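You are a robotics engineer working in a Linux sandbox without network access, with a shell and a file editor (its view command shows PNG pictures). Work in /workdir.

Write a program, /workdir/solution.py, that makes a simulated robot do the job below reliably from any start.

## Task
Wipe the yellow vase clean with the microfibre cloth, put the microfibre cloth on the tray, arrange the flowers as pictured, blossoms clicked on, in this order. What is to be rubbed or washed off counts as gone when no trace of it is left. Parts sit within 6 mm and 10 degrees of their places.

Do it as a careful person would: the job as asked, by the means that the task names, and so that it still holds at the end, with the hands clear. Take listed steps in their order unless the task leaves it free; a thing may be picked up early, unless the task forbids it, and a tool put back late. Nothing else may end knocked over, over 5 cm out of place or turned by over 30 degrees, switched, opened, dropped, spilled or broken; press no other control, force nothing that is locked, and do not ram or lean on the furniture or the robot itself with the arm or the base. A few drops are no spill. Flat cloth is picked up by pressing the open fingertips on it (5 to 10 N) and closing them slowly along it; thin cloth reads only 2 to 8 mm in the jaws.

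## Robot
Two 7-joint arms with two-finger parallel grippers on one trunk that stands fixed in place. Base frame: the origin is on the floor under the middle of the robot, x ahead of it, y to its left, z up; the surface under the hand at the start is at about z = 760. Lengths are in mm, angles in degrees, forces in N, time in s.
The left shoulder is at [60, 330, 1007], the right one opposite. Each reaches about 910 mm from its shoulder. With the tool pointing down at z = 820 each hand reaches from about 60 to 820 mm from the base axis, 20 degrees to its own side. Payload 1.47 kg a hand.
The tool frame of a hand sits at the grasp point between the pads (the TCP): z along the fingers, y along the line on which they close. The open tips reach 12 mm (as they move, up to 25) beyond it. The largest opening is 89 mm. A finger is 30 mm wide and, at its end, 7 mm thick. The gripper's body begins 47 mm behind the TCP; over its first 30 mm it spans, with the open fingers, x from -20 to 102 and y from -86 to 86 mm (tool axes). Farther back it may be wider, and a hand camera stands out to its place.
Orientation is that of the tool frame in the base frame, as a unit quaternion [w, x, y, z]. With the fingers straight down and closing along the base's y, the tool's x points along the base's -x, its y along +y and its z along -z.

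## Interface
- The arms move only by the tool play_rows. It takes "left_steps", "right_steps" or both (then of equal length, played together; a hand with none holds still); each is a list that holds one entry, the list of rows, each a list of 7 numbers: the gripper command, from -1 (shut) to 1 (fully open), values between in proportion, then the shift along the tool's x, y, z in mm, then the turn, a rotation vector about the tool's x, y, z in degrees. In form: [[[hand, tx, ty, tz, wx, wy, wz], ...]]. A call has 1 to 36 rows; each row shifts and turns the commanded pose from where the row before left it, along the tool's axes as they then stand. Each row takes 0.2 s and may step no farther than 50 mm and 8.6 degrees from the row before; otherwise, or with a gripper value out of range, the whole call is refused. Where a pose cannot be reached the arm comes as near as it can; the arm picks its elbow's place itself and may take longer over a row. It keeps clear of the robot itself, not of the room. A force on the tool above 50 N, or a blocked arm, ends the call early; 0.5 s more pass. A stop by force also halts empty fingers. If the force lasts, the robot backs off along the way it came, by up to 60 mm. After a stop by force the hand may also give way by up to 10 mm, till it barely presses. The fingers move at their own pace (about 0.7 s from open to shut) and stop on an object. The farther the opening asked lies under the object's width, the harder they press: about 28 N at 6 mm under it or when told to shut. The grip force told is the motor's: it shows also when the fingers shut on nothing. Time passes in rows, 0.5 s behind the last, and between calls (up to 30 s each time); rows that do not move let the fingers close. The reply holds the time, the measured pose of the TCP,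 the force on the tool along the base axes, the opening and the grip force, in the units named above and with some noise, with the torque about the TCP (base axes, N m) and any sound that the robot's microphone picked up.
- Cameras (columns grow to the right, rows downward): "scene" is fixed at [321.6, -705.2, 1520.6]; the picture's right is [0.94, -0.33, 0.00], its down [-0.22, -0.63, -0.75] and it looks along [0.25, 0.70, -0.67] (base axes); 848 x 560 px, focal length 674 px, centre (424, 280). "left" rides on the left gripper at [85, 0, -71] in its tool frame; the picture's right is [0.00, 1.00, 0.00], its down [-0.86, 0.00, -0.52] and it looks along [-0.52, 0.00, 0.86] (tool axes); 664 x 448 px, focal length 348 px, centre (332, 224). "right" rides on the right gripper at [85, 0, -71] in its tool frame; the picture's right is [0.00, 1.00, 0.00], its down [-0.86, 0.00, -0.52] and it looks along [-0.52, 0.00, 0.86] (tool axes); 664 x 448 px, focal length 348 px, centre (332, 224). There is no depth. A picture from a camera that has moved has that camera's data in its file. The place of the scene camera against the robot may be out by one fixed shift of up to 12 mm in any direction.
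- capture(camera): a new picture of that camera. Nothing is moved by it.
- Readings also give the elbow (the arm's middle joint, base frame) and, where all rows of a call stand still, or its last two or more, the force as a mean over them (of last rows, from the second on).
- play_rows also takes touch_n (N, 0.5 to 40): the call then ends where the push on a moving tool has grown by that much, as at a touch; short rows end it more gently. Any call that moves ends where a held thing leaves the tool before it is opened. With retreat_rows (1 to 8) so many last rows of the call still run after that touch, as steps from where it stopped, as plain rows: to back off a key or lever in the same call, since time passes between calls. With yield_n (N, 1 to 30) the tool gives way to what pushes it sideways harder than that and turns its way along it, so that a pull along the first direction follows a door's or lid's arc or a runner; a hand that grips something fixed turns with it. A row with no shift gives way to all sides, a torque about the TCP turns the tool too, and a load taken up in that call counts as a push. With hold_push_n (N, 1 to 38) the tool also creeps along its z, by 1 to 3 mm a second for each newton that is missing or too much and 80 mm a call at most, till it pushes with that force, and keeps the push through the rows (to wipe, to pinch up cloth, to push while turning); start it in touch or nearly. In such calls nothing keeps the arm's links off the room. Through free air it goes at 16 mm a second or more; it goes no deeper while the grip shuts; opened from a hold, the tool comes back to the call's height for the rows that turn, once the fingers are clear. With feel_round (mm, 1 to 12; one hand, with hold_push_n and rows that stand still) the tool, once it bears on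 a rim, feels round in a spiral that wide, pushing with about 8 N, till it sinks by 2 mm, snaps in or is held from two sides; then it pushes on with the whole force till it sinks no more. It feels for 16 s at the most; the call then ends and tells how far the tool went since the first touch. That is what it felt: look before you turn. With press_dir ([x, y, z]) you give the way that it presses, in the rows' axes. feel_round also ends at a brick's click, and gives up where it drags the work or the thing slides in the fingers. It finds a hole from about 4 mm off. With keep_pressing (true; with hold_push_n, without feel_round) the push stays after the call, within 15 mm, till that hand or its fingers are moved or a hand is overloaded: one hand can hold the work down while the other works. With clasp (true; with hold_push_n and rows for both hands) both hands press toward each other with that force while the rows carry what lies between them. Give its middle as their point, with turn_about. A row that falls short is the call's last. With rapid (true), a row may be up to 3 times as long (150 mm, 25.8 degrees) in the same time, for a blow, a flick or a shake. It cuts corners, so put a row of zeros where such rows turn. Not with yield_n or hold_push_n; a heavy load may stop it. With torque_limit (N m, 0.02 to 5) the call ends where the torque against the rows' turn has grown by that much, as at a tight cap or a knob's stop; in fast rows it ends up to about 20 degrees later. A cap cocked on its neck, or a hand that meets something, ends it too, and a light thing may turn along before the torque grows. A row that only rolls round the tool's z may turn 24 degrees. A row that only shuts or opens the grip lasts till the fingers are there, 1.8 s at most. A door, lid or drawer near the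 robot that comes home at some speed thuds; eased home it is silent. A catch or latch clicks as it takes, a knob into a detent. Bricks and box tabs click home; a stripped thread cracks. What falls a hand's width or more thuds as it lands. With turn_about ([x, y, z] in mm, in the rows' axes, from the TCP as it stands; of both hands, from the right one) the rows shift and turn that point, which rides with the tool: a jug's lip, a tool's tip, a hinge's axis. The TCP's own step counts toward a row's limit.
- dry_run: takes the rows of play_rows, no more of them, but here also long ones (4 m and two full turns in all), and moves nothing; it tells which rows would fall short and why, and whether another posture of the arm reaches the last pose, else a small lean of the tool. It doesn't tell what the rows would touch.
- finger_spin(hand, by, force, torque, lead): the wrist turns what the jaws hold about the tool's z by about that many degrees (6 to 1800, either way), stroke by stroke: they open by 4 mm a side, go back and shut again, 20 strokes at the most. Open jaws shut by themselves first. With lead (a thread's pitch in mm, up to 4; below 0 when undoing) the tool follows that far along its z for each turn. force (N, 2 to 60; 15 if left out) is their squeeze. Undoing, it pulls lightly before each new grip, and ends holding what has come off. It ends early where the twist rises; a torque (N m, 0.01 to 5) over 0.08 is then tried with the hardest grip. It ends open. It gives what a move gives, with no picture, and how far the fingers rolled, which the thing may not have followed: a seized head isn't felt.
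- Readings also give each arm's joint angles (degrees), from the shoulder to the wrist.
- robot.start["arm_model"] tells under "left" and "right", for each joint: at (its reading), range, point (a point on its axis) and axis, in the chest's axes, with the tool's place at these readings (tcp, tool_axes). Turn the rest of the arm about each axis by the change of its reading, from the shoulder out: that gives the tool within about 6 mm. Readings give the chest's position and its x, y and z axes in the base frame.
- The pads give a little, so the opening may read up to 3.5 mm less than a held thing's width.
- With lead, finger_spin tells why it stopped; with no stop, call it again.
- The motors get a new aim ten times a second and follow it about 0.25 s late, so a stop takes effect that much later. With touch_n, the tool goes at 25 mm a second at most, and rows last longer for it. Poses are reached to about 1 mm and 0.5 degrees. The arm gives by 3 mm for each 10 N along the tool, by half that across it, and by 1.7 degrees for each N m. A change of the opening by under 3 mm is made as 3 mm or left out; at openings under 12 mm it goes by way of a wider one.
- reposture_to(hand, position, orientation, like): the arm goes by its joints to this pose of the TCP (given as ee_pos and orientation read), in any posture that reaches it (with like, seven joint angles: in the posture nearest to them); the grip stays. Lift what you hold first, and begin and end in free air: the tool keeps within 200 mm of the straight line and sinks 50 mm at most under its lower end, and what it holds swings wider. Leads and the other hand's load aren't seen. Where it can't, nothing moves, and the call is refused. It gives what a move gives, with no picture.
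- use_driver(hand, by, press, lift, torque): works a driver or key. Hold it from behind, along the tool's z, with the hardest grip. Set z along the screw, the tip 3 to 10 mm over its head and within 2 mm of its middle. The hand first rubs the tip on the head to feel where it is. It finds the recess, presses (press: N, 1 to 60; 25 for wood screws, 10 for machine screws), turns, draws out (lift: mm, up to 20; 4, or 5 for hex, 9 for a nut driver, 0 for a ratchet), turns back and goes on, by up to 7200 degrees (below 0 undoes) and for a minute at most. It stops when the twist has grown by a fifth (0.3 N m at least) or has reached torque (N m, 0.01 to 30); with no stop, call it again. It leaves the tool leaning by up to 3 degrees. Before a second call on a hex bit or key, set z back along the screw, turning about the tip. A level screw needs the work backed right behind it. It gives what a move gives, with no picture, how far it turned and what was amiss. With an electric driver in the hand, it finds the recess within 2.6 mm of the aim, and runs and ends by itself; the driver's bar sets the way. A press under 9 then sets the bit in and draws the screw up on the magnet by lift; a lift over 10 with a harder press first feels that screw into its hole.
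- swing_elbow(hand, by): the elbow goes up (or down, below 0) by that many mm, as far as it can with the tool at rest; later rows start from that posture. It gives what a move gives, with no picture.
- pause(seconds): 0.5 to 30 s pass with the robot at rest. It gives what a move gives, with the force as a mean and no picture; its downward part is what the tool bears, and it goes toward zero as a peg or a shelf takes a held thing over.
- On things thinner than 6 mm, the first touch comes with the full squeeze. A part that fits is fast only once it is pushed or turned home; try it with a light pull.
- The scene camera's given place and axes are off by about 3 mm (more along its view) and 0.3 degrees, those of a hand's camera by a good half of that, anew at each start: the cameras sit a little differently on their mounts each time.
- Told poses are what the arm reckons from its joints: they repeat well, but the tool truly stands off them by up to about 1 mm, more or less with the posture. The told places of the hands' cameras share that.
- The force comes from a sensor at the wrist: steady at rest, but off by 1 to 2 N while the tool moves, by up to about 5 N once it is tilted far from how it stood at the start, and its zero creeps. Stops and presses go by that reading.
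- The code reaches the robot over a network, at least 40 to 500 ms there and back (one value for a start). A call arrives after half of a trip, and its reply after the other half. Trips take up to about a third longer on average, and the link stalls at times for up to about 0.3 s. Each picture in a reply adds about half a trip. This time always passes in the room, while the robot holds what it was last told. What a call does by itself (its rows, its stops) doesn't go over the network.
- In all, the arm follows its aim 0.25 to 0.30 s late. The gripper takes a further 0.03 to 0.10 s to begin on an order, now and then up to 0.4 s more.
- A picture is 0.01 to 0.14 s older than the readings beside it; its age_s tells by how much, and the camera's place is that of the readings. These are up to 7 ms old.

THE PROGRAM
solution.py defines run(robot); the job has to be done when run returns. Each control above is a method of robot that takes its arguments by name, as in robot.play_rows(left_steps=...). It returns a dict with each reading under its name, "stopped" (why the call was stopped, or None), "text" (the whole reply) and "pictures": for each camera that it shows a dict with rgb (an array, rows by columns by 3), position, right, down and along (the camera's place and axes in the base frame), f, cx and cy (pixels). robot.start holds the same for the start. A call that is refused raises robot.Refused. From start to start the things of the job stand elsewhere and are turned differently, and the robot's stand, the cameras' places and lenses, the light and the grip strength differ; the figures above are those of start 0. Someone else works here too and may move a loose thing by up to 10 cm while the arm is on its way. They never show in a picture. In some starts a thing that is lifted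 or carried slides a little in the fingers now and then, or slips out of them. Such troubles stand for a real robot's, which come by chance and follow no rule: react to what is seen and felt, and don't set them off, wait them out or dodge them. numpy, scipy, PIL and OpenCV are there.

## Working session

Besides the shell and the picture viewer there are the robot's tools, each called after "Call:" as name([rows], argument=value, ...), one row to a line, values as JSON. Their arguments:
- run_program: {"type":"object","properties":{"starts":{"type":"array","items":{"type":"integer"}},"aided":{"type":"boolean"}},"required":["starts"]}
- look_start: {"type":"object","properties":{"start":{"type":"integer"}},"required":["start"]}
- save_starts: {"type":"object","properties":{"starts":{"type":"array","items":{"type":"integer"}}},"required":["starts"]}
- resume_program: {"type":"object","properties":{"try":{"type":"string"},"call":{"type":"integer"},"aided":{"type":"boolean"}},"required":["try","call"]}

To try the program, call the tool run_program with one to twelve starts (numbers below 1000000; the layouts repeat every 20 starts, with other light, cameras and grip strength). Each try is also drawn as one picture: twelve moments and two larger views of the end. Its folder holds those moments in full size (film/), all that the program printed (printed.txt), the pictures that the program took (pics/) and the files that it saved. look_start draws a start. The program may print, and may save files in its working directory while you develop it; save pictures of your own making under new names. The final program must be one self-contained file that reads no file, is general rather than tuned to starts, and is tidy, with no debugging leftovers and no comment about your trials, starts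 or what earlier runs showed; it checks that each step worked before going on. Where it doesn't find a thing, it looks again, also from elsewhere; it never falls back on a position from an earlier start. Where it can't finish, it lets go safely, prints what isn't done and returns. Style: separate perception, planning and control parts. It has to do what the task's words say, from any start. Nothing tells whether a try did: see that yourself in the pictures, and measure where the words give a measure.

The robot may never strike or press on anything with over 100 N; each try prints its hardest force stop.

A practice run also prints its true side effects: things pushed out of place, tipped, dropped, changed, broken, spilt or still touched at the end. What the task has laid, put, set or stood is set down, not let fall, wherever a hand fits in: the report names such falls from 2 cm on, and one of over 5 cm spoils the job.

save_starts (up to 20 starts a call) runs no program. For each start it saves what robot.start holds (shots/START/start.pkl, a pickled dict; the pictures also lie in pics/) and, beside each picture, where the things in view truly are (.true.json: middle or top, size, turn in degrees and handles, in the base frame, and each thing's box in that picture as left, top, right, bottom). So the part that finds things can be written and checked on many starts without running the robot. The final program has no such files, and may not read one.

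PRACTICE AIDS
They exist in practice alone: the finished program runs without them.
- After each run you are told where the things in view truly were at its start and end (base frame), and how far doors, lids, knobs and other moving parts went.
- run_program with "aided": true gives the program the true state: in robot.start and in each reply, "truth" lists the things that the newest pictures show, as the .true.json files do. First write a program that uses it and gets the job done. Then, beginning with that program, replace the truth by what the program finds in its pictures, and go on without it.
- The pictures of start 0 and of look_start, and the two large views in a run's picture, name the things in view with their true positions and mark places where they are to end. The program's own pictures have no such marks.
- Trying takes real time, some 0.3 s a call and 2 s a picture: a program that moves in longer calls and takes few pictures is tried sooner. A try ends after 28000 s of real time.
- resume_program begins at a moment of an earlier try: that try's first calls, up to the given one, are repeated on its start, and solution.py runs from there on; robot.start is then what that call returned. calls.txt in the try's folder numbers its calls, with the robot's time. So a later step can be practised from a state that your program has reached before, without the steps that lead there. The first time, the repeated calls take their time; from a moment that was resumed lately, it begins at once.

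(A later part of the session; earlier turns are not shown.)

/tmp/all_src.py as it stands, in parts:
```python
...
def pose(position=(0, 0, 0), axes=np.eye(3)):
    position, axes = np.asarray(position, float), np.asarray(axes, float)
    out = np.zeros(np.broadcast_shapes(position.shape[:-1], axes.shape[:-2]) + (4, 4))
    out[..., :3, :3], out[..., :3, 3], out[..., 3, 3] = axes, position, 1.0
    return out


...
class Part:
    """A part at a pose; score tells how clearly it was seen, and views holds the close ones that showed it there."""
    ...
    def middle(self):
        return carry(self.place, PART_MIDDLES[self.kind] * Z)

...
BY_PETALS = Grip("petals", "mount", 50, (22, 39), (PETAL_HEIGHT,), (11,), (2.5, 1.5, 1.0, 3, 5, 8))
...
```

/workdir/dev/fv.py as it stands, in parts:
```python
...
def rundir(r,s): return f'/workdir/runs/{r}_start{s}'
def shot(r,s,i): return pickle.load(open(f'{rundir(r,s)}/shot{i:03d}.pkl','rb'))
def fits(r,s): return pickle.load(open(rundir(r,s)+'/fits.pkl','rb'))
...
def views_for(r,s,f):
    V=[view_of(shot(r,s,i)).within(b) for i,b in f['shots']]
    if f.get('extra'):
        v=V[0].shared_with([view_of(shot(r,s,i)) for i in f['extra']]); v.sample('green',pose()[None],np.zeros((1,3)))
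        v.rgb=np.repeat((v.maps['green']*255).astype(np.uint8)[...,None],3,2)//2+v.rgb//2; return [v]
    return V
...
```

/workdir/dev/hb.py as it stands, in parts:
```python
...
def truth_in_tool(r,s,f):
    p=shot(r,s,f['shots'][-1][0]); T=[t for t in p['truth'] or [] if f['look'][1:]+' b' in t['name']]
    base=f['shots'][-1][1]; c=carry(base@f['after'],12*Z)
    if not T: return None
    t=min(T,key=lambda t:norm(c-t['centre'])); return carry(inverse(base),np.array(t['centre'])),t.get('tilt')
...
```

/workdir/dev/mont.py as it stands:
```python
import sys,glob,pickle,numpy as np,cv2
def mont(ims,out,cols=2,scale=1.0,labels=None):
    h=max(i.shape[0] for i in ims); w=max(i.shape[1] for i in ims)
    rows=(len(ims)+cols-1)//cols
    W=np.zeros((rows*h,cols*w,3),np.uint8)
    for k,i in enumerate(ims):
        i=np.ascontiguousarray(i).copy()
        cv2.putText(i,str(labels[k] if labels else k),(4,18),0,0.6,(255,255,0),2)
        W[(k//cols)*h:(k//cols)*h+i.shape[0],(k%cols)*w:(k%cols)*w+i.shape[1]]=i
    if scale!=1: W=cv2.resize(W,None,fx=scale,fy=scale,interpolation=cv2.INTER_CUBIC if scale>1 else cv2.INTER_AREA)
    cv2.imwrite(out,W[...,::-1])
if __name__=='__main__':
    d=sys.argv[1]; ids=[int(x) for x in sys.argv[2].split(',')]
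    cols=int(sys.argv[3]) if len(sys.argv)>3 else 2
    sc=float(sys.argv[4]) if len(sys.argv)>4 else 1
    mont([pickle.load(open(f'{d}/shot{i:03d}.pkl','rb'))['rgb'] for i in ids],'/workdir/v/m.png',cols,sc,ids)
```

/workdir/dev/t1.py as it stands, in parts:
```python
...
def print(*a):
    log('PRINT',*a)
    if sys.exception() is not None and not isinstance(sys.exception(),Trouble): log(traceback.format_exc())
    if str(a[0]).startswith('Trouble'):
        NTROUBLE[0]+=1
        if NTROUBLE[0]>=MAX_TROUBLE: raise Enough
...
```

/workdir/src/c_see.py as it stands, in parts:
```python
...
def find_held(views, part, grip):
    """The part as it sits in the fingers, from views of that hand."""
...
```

```bash
cd /workdir; for s in 1046 1057; do echo == $s; grep -E "PRINT|ENOUGH|Traceback|SEEK|NUDGE|SHOVE|END" runs/026_start$s/log.txt; done; sed -n 480,569p src/h_job.py
```

```text
== 1046
 800.6  2223 SEEK 3
 959.5  2526 PRINT Done.
 959.5  2526 END
== 1057
 314.2  1199 PRINT Trouble: the sprig has slipped out of the right hand.
 802.1  2091 PRINT Trouble: the sprig is not where it was seen.
1147.1  2698 SEEK 2
1521.0  3365 PRINT Done.
1521.0  3365 END
        views = self.cell.peek(arm, target, 35 * CROSS[:3]) if arm else []
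        for tube in tubes:
            if not (views and self.follow(views, tube)):
                self.seek(tube)


# =============================================================================
# Control: the job
# =============================================================================
class Job:
    """Takes the steps in their order, and recovers from troubles as long as there is hope."""

    def __init__(self, robot):
        self.cell = Cell(robot)
        self.wiper, self.florist = Wiper(self.cell), Florist(self.cell)
        self.lost, self.checked = True, False

    def next_step(self):
        """The name of the first step that is not done and the call that takes it further, or None."""
        if not self.wiper.cloth_away:
            return "wiping", self.wiper.advance
        for step in self.cell.scene.steps_left():
            return step, lambda: self.mount(*step)
        return None if self.checked else ("check", self.check)

    def mount(self, kind, tube):
        idle = not any(arm.held for arm in self.cell.arms.values())
        seen = any(part.kind == kind and part.score > SURE for part in self.cell.scene.loose)
        if idle and not seen and self.cell.fresh != kind:
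            self.cell.survey()  # what lay over the part may be gone by now
        self.florist.advance(kind, tube)

    def check(self):
        """Look whether all still holds."""
        scene = self.cell.scene
        arm = self.cell.face(carry(scene.sprig(0).place, BUD_TOP * Z), 180, 70, 200)
        self.florist.review(arm, sorted(scene.blossoms))
        self.wiper.check_cloth()
        self.checked = self.wiper.cloth_away

    def put_down(self, arm):
        if arm.held:
            (self.wiper.lay_cloth if arm.held.grip is BY_FOLD else self.florist.set_down)(arm)

    def work(self):
        calls, troubles = collections.Counter(), collections.Counter()
        while self.next_step():
            name, advance = self.next_step()
            calls[name] += 1
            if calls[name] > 45 or troubles[name] > 12:
                return
            try:
                for arm in self.cell.arms.values():
                    self.cell.withdraw(arm)
                if self.lost:
                    for arm in self.cell.arms.values():
                        self.put_down(arm)
                    self.cell.survey()
                    self.lost = False
                advance()
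            except Exception as trouble:  # one that is not foreseen calls for a new survey too
                print(f"Trouble: {trouble}.")
                self.lost |= isinstance(trouble, Lost) or not isinstance(trouble, Trouble)
                troubles[name] += 1

    def finish(self):
        """Put down whatever a hand still holds and take the hands away."""
        for arm in self.cell.arms.values():
            for _ in range(3):
                try:
                    self.cell.withdraw(arm)
                    self.put_down(arm)
                    self.cell.park(arm)
                    break
                except Exception as trouble:
                    print(f"Trouble: {trouble}.")

    def report(self):
        scene = self.cell.scene
        left = ["wiping the vase"] * (not self.wiper.clean) + ["the cloth on the tray"] * (not self.wiper.cloth_away)
        left += [f"mounting a {NAMES[kind]}" for kind, _ in scene.steps_left()] if scene else ["the posy"]
        left += [f"the click of a {NAMES[blossom_colour(tube)]}" for tube in self.florist.unheard]
        print("Not done: " + "; ".join(left) + "." if left else "Done.")


def run(robot):
    job = Job(robot)
    job.work()
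    job.finish()
    job.report()
```

```bash
cd /workdir; grep -v "#" runs/026_start1046/log.txt | awk '$1>770 && $1<850' | cut -c1-170; echo; grep -v "#" runs/026_start1057/log.txt | awk '$1>1120 && $1<1190' | cut -c1-170; echo; grep -E "^ *[0-9.]+ +[0-9]+ (PICK|PLANT|CLICK|SEAT|HAND|SET_|SURVEY|CHECK|PRINT)" runs/026_start1057/log.txt | cut -c1-110
```

```text
 779.1  2171   relocate -> fit52 pink 0.70 [405.  76. 772.] err [0.7 0.6 1. ] tilt 0/0
 779.1  2171   pick -> r petals50 c0.4 [402, 79, 795] t20 a20
 784.7  2180   touch -> False 0.39 
 786.0  2182   seize -> right petals 31.6
 793.7  2197 CLICK 3 r  c0.2 [540, -1, 1023] t6 
 800.6  2219   fit53 find_held Hpink 5@165 0.71 d [2.0, -1.6, -0.7] [0.3, -2.0, 0.0] err [0.3 0.9 0.3] tilt 27/23
 800.6  2220   fit54 find_planted BUD_LOOK 5@165 0.73 d [0.2, 1.3, 3.0] [3.3, -12.6, -2.5] err [-1.7  2.   0.9] tilt 27/23
 800.6  2221   fit55 near Pholder 5@165 0.29 d [2.5, -7.1, -0.0] [2.5, -7.1, -0.0] err [ 0.6 -1.4 -0.2] tilt 0/0
 800.6  2223   fit56 near Pholder 5@165 0.26 d [-0.2, -0.9, -0.1] [-0.2, -0.9, -0.1] err [ 0.8 -1.7 -0.2] tilt 0/0
 800.6  2223 SEEK 3
 800.6  2223   flank -> r  c2.6 [431, 24, 1096] t44 
 815.6  2254   fit57 find_planted TOP_LOOK 4@169 0.64 d [0.1, 1.2, 3.3] [4.1, -12.5, -2.4] err [-1.3  2.   1.1] tilt 27/23
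 815.6  2255   fit58 near Pholder 4@169 0.17 d [5.4, -8.3, 0.7] [5.4, -8.3, 0.7] err [ 3.5 -2.5  0.6] tilt 0/0
 815.6  2256   fit59 near Pholder 4@169 0.18 d [-0.2, 4.3, -0.0] [-0.2, 4.3, -0.0] err [ 7.2 -0.4 -0.1] tilt 0/0
 815.6  2256   flank -> r  c3.2 [499, -45, 1074] t45 
 831.4  2290   fit60 find_planted TOP_LOOK 4@173 0.69 d [0.0, 0.9, 3.3] [4.8, -10.3, -1.6] err [-0.9  2.9  1.5] tilt 26/23
 840.3  2310   fit61 find_swayed BUD_LOOK 1@174 0.63 d [-1.5, -1.9, -0.2] [-1.5, -1.9, -0.2] err [-3.   2.3  3.2] tilt 26/23
 844.1  2318   touch -> True 4.88 
 844.1  2318   feel_in -> -1.89
 845.3  2322   press -> 15 [541.5, -9.1, 1020.9] snap

1122.7  2649   relocate -> fit52 pink 0.54 [ 369. -339.  773.] err [0.3 3.7 1.9] tilt 1/0
1122.7  2650   pick -> l petals50 c0.7 [371, -336, 796] t19 a20
1129.4  2659   touch -> False 0.77 snap
1130.9  2662   seize -> left petals 31.8
1137.1  2673 CLICK 2 l  c0.4 [439, 99, 1022] t42 
1147.1  2695   fit53 find_held Hpink 5@180 0.49 d [-2.5, -3.4, -1.0] [-2.2, -3.7, -1.1] err [ 4.   3.3 -0.1] tilt 24/24
1147.1  2696   fit54 find_planted BUD_LOOK 5@180 0.57 d [-1.0, -1.1, 1.7] [7.6, 9.1, -4.2] err [-1.4 -2.1  1. ] tilt 28/23
1147.1  2697   fit55 near Pholder 5@180 0.26 d [3.5, 7.7, -1.7] [3.5, 7.7, -1.7] err [ 1.2  2.7 -0.2] tilt 0/0
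1147.1  2698   fit56 near Pholder 5@180 0.23 d [0.8, 0.0, -1.0] [0.8, 0.0, -1.0] err [1.7 2.9 0.5] tilt 0/0
1147.1  2698 SEEK 2
1147.1  2698   flank -> l  c3.2 [390, 134, 1077] t44 
1163.5  2730   fit57 find_planted TOP_LOOK 4@184 0.65 d [-0.7, -1.4, -0.3] [2.9, 7.4, -4.0] err [-3.8 -3.1  0.2] tilt 25/23
1170.4  2742   fit58 find_swayed BUD_LOOK 1@185 0.57 d [2.2, 0.6, -0.8] [2.2, 0.6, -0.8] err [ 0.4 -1.6 -0.2] tilt 25/23
1174.1  2749   touch -> True 16.5 
1176.3  2756   fit59 find_swayed BUD_LOOK 1@186 0.56 d [-0.4, -0.0, 0.1] [-0.4, -0.0, 0.1] err [4.4 0.4 0.9] tilt 25/23
1180.7  2764   touch -> True 7.27 
1180.7  2764   feel_in -> 0.52
1182.2  2769   press -> 15 [448.0, 108.0, 1016.1] snap

   0.0     0 SURVEY
 227.7  1053 CHECK_CLOTH
 229.6  1057 PICK holder None
 258.8  1096 SEAT None r  c0.2 [387, 54, 948] t0 
 283.8  1144 PICK sprig 0
 310.3  1191 PLANT 0 r  c0.3 [392, 41, 1038] t20 
 314.2  1199 PRINT Trouble: the sprig has slipped out of the right hand.
 315.7  1201 SURVEY
 348.6  1293 PICK sprig 0
 393.5  1351 HAND_OVER r  c1.0 [490, 168, 865] t28 
 439.5  1437 PLANT 0 l  c0.2 [390, 48, 1038] t0 
 469.1  1497 PICK sprig 2
 496.0  1535 HAND_OVER r  c0.8 [335, 175, 865] t19 
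 542.1  1616 PLANT 2 l  c0.2 [429, 93, 1009] t20 
 572.4  1676 PICK sprig 3
 596.3  1714 HAND_OVER l  c1.7 [507, -170, 857] t20 
 641.2  1803 PLANT 3 r  c0.4 [346, 90, 1008] t20 
 669.0  1861 PICK sprig 1
 702.0  1910 HAND_OVER l  c0.8 [332, -250, 860] t20 
 748.5  1999 PLANT 1 r  c0.2 [432, 10, 1009] t20 
 776.6  2055 PICK sprig 4
 789.2  2074 PICK sprig 4
 802.1  2091 PRINT Trouble: the sprig is not where it was seen.
 802.1  2091 SURVEY
 839.1  2172 PICK sprig 4
 880.1  2223 SET_DOWN right
 893.1  2248 PICK sprig 4
 924.3  2296 HAND_OVER l  c1.3 [435, 306, 844] t47 
 965.5  2376 PLANT 4 r  c0.2 [349, 7, 1010] t12 
 992.7  2428 SURVEY
1028.5  2499 PICK white 0
1077.3  2563 CLICK 0 l  c0.1 [386, 46, 1055] t10 
1109.0  2626 PICK pink 2
1137.1  2673 CLICK 2 l  c0.4 [439, 99, 1022] t42 
1191.7  2786 PICK pink 3
1223.0  2831 CLICK 3 r  c0.3 [334, 97, 1024] t21 
1252.0  2887 SURVEY
1288.8  2943 PICK pink 1
1333.5  3017 CLICK 1 l  c0.3 [433, -3, 1022] t35 
1382.1  3127 PICK pink 4
1415.2  3176 SET_DOWN right
1434.7  3213 PICK pink 4
1464.7  3260 CLICK 4 r  c0.3 [344, -3, 1026] t16 
1499.3  3334 CHECK
1511.3  3354 CHECK_CLOTH
1521.0  3365 PRINT Done.
```

```bash
cd /workdir/dev; cat > vt.py <<'EOF'
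from fv import *
r,s=sys.argv[1:3]; n=len(glob.glob(rundir(r,s)+'/shot*.pkl')); a,b=int(sys.argv[3]),int(sys.argv[4])
for i in range(a,min(b,n),int(sys.argv[5]) if len(sys.argv)>5 else 1):
    p=shot(r,s,i); T=p['truth'] or []
    print(i,[(t['name'][:10],np.round(t['centre']).astype(int).tolist(),t.get('yaw'),t.get('tilt')) for t in T if 'yellow' in t['name'] or 'holder' in t['name']])
EOF
python vt.py 026 1046 120 180 3; grep -E "near|follow|seat " ../runs/026_start1046/log.txt | grep -v "#" | cut -c1-150
```

```text
 230.6  1100   fit5 seat VASE_LOOK 5@27 0.53 d [-0.7, 0.7, 0.0] [-0.7, 0.7, 0.0] err [0.4 1.9 0. ] tilt 0/0
 230.6  1100   fit6 seat MOUTH_LOOK 5@27 0.41 d [-0.9, -4.7, 0.0] [-0.9, -4.7, 0.0] no truth
 242.2  1120   fit7 seat Pholder 3@31 0.77 d [-0.2, 0.3, -0.5] [-0.0, -0.5, -0.5] err [-0.8 -2.  -0.8] tilt 1/0
 306.1  1246   fit12 near Pholder 5@44 0.77 d [0.9, 4.5, -0.3] [0.9, 4.5, -0.3] err [-0.   3.  -1.1] tilt 0/0
 353.1  1354   fit16 near Pholder 5@57 0.44 d [-2.9, -6.3, 1.9] [-2.9, -6.3, 1.9] err [-2.9 -3.3  0.8] tilt 0/0
 353.1  1356   fit17 near Pholder 5@57 0.46 d [-1.1, -9.9, 2.1] [-1.1, -9.9, 2.1] err [-2.9 -2.9  1.1] tilt 0/0
 441.6  1522   fit23 near Pholder 5@75 0.61 d [-0.5, 1.4, -0.7] [-0.5, 1.4, -0.7] err [-2.4 -0.8  0. ] tilt 0/0
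 518.2  1665   fit29 near Pholder 5@93 0.56 d [2.5, 2.8, -0.5] [2.5, 2.8, -0.5] err [-1.   2.  -0.4] tilt 0/0
 602.0  1823   fit34 near Pholder 5@110 0.45 d [0.1, 3.7, 0.3] [0.1, 3.7, 0.3] err [-0.9  3.7 -0.1] tilt 0/0
 602.0  1824   fit35 near Pholder 5@110 0.38 d [-0.8, 0.4, 0.0] [-0.8, 0.4, 0.0] err [-0.8  4.  -0.4] tilt 0/0
 800.6  2221   fit55 near Pholder 5@165 0.29 d [2.5, -7.1, -0.0] [2.5, -7.1, -0.0] err [ 0.6 -1.4 -0.2] tilt 0/0
 800.6  2223   fit56 near Pholder 5@165 0.26 d [-0.2, -0.9, -0.1] [-0.2, -0.9, -0.1] err [ 0.8 -1.7 -0.2] tilt 0/0
 815.6  2255   fit58 near Pholder 4@169 0.17 d [5.4, -8.3, 0.7] [5.4, -8.3, 0.7] err [ 3.5 -2.5  0.6] tilt 0/0
 815.6  2256   fit59 near Pholder 4@169 0.18 d [-0.2, 4.3, -0.0] [-0.2, 4.3, -0.0] err [ 7.2 -0.4 -0.1] tilt 0/0Traceback (most recent call last):
  File "/workdir/dev/vt.py", line 1, in <module>
    from fv import *
  File "/workdir/dev/fv.py", line 2, in <module>
    from pv import *
  File "/workdir/dev/pv.py", line 4, in <module>
    from ds import *
  File "/workdir/dev/ds.py", line 2, in <module>
    from vt import truth as truth0
  File "/workdir/dev/vt.py", line 2, in <module>
    r,s=sys.argv[1:3]; n=len(glob.glob(rundir(r,s)+'/shot*.pkl')); a,b=int(sys.argv[3]),int(sys.argv[4])
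        ^^^
NameError: name 'sys' is not defined. Did you forget to import 'sys'?
```

```bash
cd /workdir; cat src/g_cell.py
```

```text
# =============================================================================
# Control: both arms in the scene
# =============================================================================
# Where each hand's camera stands for a survey, and the spot of the table that it looks at.
SURVEY = {"left": [((400, 300), (350, 280)), ((640, 260), (670, 270)), ((620, 40), (620, 40)), ((380, 60), (310, 60))],
          "right": [((340, -120), (280, -120)), ((580, -130), (580, -130)), ((570, -340), (570, -340)),
                    ((340, -340), (290, -370))]}
SURVEY_HEIGHT = 1200.0
CROSS = np.array([(0, 1), (1, 0), (0, -1), (-1, 0)], float)  # ways for a hand to step aside, along its x and y
PROBES = np.vstack([np.zeros((2, 2)), CROSS[[1, 3, 0, 2]]])   # and to try a seat


class Cell:
    """Gets the arms about the table and keeps the scene up to date."""

    def __init__(self, robot):
        self.robot, self.scene, self.surveys = robot, None, 0
        self.fresh = None  # the kind of part that was next to be mounted at the last survey
        self.arms = {side: Arm(robot, side) for side in SIDES}
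        self.arms["left"].partner, self.arms["right"].partner = self.arms["right"], self.arms["left"]

    def planner(self):
        return Planner(self.scene, {side: arm.kinematics for side, arm in self.arms.items()},
                       {side: arm.joints for side, arm in self.arms.items()})

    def reach(self, arm):
        things = self.scene.obstacles() if self.scene else UNSEEN_TABLE
        return Reach(arm.kinematics, arm.hand(), things + arm.partner.obstacles())

    def travel(self, arm, joints):
        arm.parked = False
        reach, peril = self.reach(arm), self.scene.ground.peril if arm.held else None
        stops = reach.path(arm.joints, joints, 25, peril) or reach.path(arm.joints, joints, 10, peril)
        if stops is None:
            raise Trouble(f"the {arm.side} arm finds no clear path")
        for stop in stops:
            arm.swing(stop)

    def park(self, arm):
        if not arm.parked:
            self.travel(arm, parked(arm.kinematics, arm.side))
            arm.parked = True

    def call(self, side):
        """The arm of that side, with the other one out of its way."""
        self.park(self.arms[side].partner)
        return self.arms[side]

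    def look(self, arm, target=None):
        """A view from the hand, without its fingers and without the other arm where that is before the target."""
        view = View(self.robot.capture(camera=arm.side)["pictures"][arm.side], arm.camera_offset)
        (centres,), radii = arm.partner.kinematics.balls(arm.partner.joints, hand_balls(arm.partner.opening))
        depths, limit = view.project(centres)[1], np.inf if target is None else view.project(target)[1]
        balls = np.column_stack([centres, radii])[(depths > radii) & (depths < limit)]
        return view.without([carry(view.tool, piece) for piece in finger_pieces(arm.opening)] + ball_pieces(balls))

    def peek(self, arm, target, offsets):
        """Views of the target from about these offsets of the hand, and from where it waits."""
        reach, here, views = self.reach(arm), arm.aim, []
        least = min(12.0, reach.gap(arm.joints)[0] - 1)
        x_shares, backs, y_shares = grid((1, 0.5, 0), (0, 25, 60), (1, 0.6))
        for x, y in offsets:
            steps = np.stack([x * x_shares, y * y_shares, -backs], 1)
            stages = [here @ pose(share * steps) for share in (0.35, 0.7, 1)]
            feasible = np.isfinite(reach.rate(stages, least, arm.joints)[1]) & (norm(steps[:, :2]) > 0)
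            if feasible.any():
                arm.head_for(*[here] * bool(views), stages[-1][feasible.argmax()])
                views.append(self.look(arm, target))
        arm.go(here)
        return [*views, self.look(arm, target)]

    def face(self, target, azimuth, elevation, distance):
        """Bring the camera that gets there best to see the target from about that direction; gives its arm or None."""
        plan = cheapest(self.planner().view(side, arm.hand(), target, azimuth, elevation, distance)
                        for side, arm in self.arms.items())
        if plan is None:
            return None
        arm = self.call(plan.side)
        self.travel(arm, plan.joints)
        return arm

    def flanks(self, arms, sprig, elevations, giver=None):
        """Views of the sprig's top from one of the arms, from one side after the other; giver may be holding it."""
        others, tried = giver.obstacles() if giver else Obstacles(), []
        for _ in range(3):
            plan = cheapest(self.planner().flank(arm.side, arm.hand(), sprig, elevations, others, tried)
                            for arm in arms)
            if plan is None:
                raise Trouble("the sprig's top cannot be looked at")
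            tried.append(plan.tool)
            arm = self.arms[plan.side] if giver else self.call(plan.side)
            self.travel(arm, plan.joints)
            views = self.peek(arm, carry(sprig, BUD_TOP * Z), 55 * CROSS[:3])
            yield past_load(views, arm.held.part) if arm.held else views

    def overview(self):
        """Views of the whole table from above; each time from somewhere else."""
        shift, views = 55 * heading(130.0 * self.surveys) * (self.surveys > 0), []
        self.surveys += 1
        for side, stations in SURVEY.items():
            arm = self.call(side)
            for station, spot in stations:
                position = shift + (*station, SURVEY_HEIGHT)
                ahead = unit((position - arm.kinematics.points[0]) * (1, 1, 0)) + X
                sight = np.array([*spot, TABLE_Z]) + shift - position
                tools = shifted(frame(position, sight, np.cross(sight, ahead)) @ inverse(CAMERA_IN_TOOL), along(0, 40))
                joints, strain = self.reach(arm).rate([tools], 20)
                if np.isfinite(strain).any():
                    self.travel(arm, joints[np.isfinite(strain).argmax()])
                    views.append(self.look(arm))
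        return views

    def survey(self):
        """Look over the table and find all that is not mounted yet."""
        views = self.overview()
        scene = self.scene or Scene(None, None)
        scene.ground = Ground.find(views, scene.ground)
        if scene.holder is None:
            place, score = find_vase(views)
            if score < CLEAR:
                raise Trouble("the vase is not seen")
            scene.vase = place
        else:
            self.follow_posy(views)
        scene.cloth, scene.loose, self.scene = find_cloth(views), [], scene
        kinds = [kind for kind, _ in scene.steps_left()]
        self.fresh = next(iter(kinds), None)
        for kind in dict.fromkeys(kinds):
            found = find_parts(blanked(views, scene.covers(kind)), kind, scene.spots_for(kind, 4),
                               kinds.count(kind) + {"holder": 0, "white": 2}.get(kind, 1))
            scene.loose += map(scene.ground.settle, found)
            views = blanked(views, part_pieces(found[:kinds.count(kind)]))

    def follow_posy(self, views, least=SURE):
        """Find the holder in the vase anew; tells whether it was found. A small shift counts from that agreement on."""
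        scene = self.scene

        def near(holder):
            flowers = part_pieces(replace(scene, holder=holder).flowers())
            return track(blanked(views, flowers), HOLDER_LOOK, holder, (2.5, 2.5, 1, 0, 0, 3), 25)

        place, score = near(scene.holder)
        if score < SURE:
            for part in find_parts(views, "holder", spots(4, origin(scene.vase), 130) + HOLDER_SEAT * Z, 1):
                seat = origin(part.place) * (1, 1, 0) + origin(scene.holder) * Z
                other = near(nearest(frame(seat, Z, axis_of(part.place, 0)) @ turn(Z, (0, 90, 180, 270)), scene.holder))
                place, score = other if other[1] > score + 0.1 else (place, score)
        if score > (CLEAR if norm(origin(place) - origin(scene.holder)) > 10 else least):
            scene.put_holder(place)
        return score > CLEAR

    def relocate(self, views, part):
        """Find the loose part anew in close views, at its place or nearby."""
        scene = self.scene
        others = [other for other in scene.loose if other is not part and other.score > CLEAR
                  and norm(other.middle() - part.middle()) > 15]
        stand, score = fit(views, STAND_LOOK, scene.ground.stand, (4, 4, 0, 0, 0, 1.5))
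        if score > SURE:
            scene.ground.stand = stand
        views = blanked(views, scene.covers(part.kind) + part_pieces(others))
        stayed = refit_part(views, part)
        for radius in (24, 132):
            found = find_parts(views, part.kind, scene.spots_for(part.kind, 3, part.middle(), radius), 1)
            best = max([stayed, *found], key=lambda candidate: candidate.score)
            if best.score > CLEAR:
                break
        else:
            scene.loose.remove(part)
            raise (Lost if part.score > CLEAR else Trouble)(f"the {NAMES[part.kind]} is not where it was seen")
        if part.views and stayed.score > max(CLEAR, best.score - 0.08):  # the earlier close views still hold
            views = part.views + views
            best = refit_part(views, part)
        by_buds = (find_standing(views, guess.place, scene.ground)
                   for guess in (part, best) if guess.is_standing_sprig())
        best = next((sprig for sprig in by_buds if sprig.score > SURE_OF_BUD), best)
        part.place, part.score, part.views = scene.ground.settle(best).place, best.score, views[-9:]

    @staticmethod
    def withdraw(arm):
        """Draw the hand back to where it last was in free air."""
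        if arm.error(arm.refuge) > 5:
            arm.aim = arm.tool
            arm.move(arm.refuge, step=20, opening=None if arm.held else max(arm.opening, 14))
```

```bash
cd /workdir/dev; mv vt.py vasetruth.py; ls -la __pycache__/vt* ; rm -f __pycache__/vt.*; grep -n "vt\b\|truth0" *.py *.sh | head -20; cat ds.py; cat pv.py | head -20; find /workdir /tmp -name "vt.py*" 2>/dev/null
```

```text
ds.py:2:from vt import truth as truth0
p3.py:2:from vt import L
t3.py:1:from vt import *
t4.py:3:from vt import truth,S0
t5.py:1:from vt import *
import glob,pickle,numpy as np
from vt import truth as truth0
DIRS={int(d.split('start')[-1]):d for d in glob.glob('/workdir/runs/016_start*')+glob.glob('/workdir/runs/011_start*')+['/workdir/runs/017_start107','/workdir/runs/018_start57']}
def shots(s): return [pickle.load(open(f,'rb')) for f in sorted(glob.glob(DIRS[s]+'/shot*.pkl'))[:8 if s>50 else 99]]
def truths(s,sh=None):
    out={}
    for p in sh or shots(s):
        for t in p['truth'] or []: out[(t['name'],tuple(np.round(np.array(t.get('centre',t.get('top')))/8)))]=t
    return list(out.values())
def named(tt,n): return [t for t in tt if n in t['name']]
import sys,time,glob,pickle
G={}
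exec(''.join(open(f).read() for f in sorted(glob.glob('/workdir/src/[a-h]_*.py'))),G); globals().update({k:v for k,v in G.items() if not k.startswith('__')})
from ds import *
from mont import mont
def view_of(p,start=None):
    v=View(p,np.zeros(3) if start is None else start); v.rgb=p['rgb']
    if p['cam']=='scene': return v
    w=(p.get('read') or {}).get(p['cam']+'_grip_width',88.8)
    return v.without([carry(v.tool,q) for q in finger_pieces(w)])
def views_of(s): return [view_of(p) for p in shots(s) if p['cam']!='scene']
def draw(v,items,k=1.0,box=None):
    im=v.rgb.copy(); im[v.hidden>0]=im[v.hidden>0]//2+np.uint8((0,0,80))
    o=np.zeros(2)
    if box is not None:
        c=v.project(np.asarray(box[0],float))[0].round().astype(int); h=box[1]; c=np.clip(c,-300,900)
        im=cv2.copyMakeBorder(im,700,700,700,700,0)[c[1]+700-h:c[1]+700+h,c[0]+700-h:c[0]+700+h]; o=c-h
        im=(255*(im/255.)**(1/1.25)).astype(np.uint8)
    im=cv2.resize(im,None,fx=k,fy=k,interpolation=cv2.INTER_CUBIC)
    for look,place,*c in items:ls: cannot access '__pycache__/vt*': No such file or directory
```

```bash
cd /workdir/dev; sed -i '/^from vt import/d' ds.py; python vasetruth.py 026 1046 27 180 6;
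```

```text
27 [('yellow vas', [492, 40, 832], -89.0, 0), ('stem holde', [493, 42, 979], 44.0, 1)]
33 [('yellow vas', [492, 40, 832], -89.0, 0), ('stem holde', [492, 39, 910], 44.0, 0)]
39 [('yellow vas', [492, 40, 832], -89.0, 0), ('stem holde', [492, 39, 910], 44.0, 0)]
45 [('yellow vas', [492, 40, 832], -89.0, 0), ('stem holde', [492, 39, 910], 44.0, 0)]
51 [('yellow vas', [492, 40, 832], -89.0, 0), ('stem holde', [492, 39, 910], 44.0, 0)]
57 [('yellow vas', [492, 40, 832], -89.0, 0), ('stem holde', [492, 39, 910], 44.0, 0)]
63 [('yellow vas', [492, 40, 832], -89.0, 0), ('stem holde', [491, 38, 910], 44.0, 0)]
69 [('yellow vas', [492, 40, 832], -89.0, 0), ('stem holde', [491, 38, 910], 44.0, 0)]
75 [('yellow vas', [492, 40, 832], -89.0, 0), ('stem holde', [491, 38, 910], 44.0, 0)]
81 [('yellow vas', [492, 40, 832], -89.0, 0), ('stem holde', [492, 38, 910], 43.0, 0)]
87 [('yellow vas', [492, 40, 832], -89.0, 0), ('stem holde', [492, 38, 910], 43.0, 0)]
93 [('yellow vas', [492, 40, 832], -89.0, 0), ('stem holde', [492, 38, 910], 43.0, 0)]
99 [('yellow vas', [492, 40, 832], -89.0, 0), ('stem holde', [492, 40, 910], 44.0, 0)]
105 [('yellow vas', [492, 40, 832], -89.0, 0), ('stem holde', [492, 40, 910], 44.0, 0)]
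111 [('yellow vas', [492, 40, 832], -89.0, 0), ('stem holde', [492, 40, 910], 44.0, 0)]
117 [('yellow vas', [492, 40, 832], -89.0, 0), ('stem holde', [493, 40, 910], 44.0, 0)]
123 [('yellow vas', [492, 40, 832], -89.0, 0), ('stem holde', [493, 40, 910], 44.0, 0)]
129 [('yellow vas', [492, 40, 832], -89.0, 0), ('stem holde', [493, 40, 910], 44.0, 0)]
135 [('yellow vas', [492, 40, 832], -89.0, 0), ('stem holde', [493, 40, 910], 44.0, 0)]
141 [('yellow vas', [492, 40, 832], -89.0, 0), ('stem holde', [491, 39, 910], 44.0, 0)]
147 [('yellow vas', [492, 40, 832], -89.0, 0), ('stem holde', [491, 39, 910], 44.0, 0)]
153 [('yellow vas', [492, 39, 832], -89.0, 0), ('stem holde', [493, 38, 910], 44.0, 0)]
159 [('yellow vas', [492, 39, 832], -89.0, 0), ('stem holde', [493, 38, 910], 44.0, 0)]
165 [('yellow vas', [492, 39, 832], -89.0, 0), ('stem holde', [493, 38, 910], 44.0, 0)]
171 [('yellow vas', [492, 39, 832], -89.0, 0), ('stem holde', [493, 38, 910], 44.0, 0)]
177 [('yellow vas', [492, 40, 832], -89.0, 0), ('stem holde', [492, 41, 910], 44.0, 0)]
```

```bash
cd /workdir; python dev/lint.py; cat dev/cfg.py; cat dev/build.sh; sed -n '/^def find_held/,/^def has_slid/p' src/c_see.py; cd dev; cat > hb8.py <<'EOF'
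from hb import *
import time
F=fits('026','1047')
for i in (41,57,86):
    f=F[i]; t,_=truth_in_tool('026','1047',f); V=views_for('026','1047',f)
    for v in V: v.tool=pose()
    t0=time.time(); p=find_held(V,Part('pink',f['before']),BY_PETALS); print(i,p.middle()-t,p.score,time.time()-t0)
EOF
python hb8.py; cd ..; dev/build.sh dbg.py cfg.py t1.py
```

```text
MAX_TROUBLE=12
NO_WIPE=lambda s:100<=s<1000
NO_FLOWERS=lambda s:s<100
#!/bin/bash
# build.sh [dev files...]
cd /workdir/src; out=${OUT:-/workdir/solution.py}
cat [a-h]_*.py > $out
for f in "$@"; do echo >> $out; cat /workdir/dev/$f >> $out; done
python -m py_compile $out && wc -l $out
def find_held(views, part, grip):
    """The part as it sits in the fingers, from views of that hand."""
    views = [view.within(view.tool) for view in views]
    if part.kind == "sprig":  # its end stands free only if the green behind it is taken away
        views = [views[-1].shared_with(views[:-1])]
    look, pivot = HELD_LOOKS[part.kind], grip.heights[0]
    fits = {0: track(views, look, part.place, grip.slack, pivot, Y)}
    if part.kind in BLOSSOM_LOOKS:  # only its size in the picture tells its distance, so others are tried too
        sight = unit(carry(fits[0][0], 12 * Z) - views[-1].position)
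        for shift in (-15, -10, -5, 5, 10):
            fits[shift] = fit(views, look, shifted(fits[0][0], shift * sight), (1.2, 1.2, 0.6, 3, 4, 6), pivot, Y,
                              0.005, (2, 1.5, 1.5, 1, 1, 1))
    return Part(part.kind, *fits[max(fits, key=lambda shift: fits[shift][1] - 0.018 * np.sqrt(abs(shift)))])


def has_slid(before, after, part, limit=40):
41 [ 2.1  1.6 -1.4] 0.6795348004225467 1.7126507759094238
57 [ 3.5  2.2 -2.7] 0.6999367774238652 1.6168460845947266
86 [0.1 0.1 0.3] 0.6856267137311849 1.5139410495758057
2823 /workdir/solution.py
```

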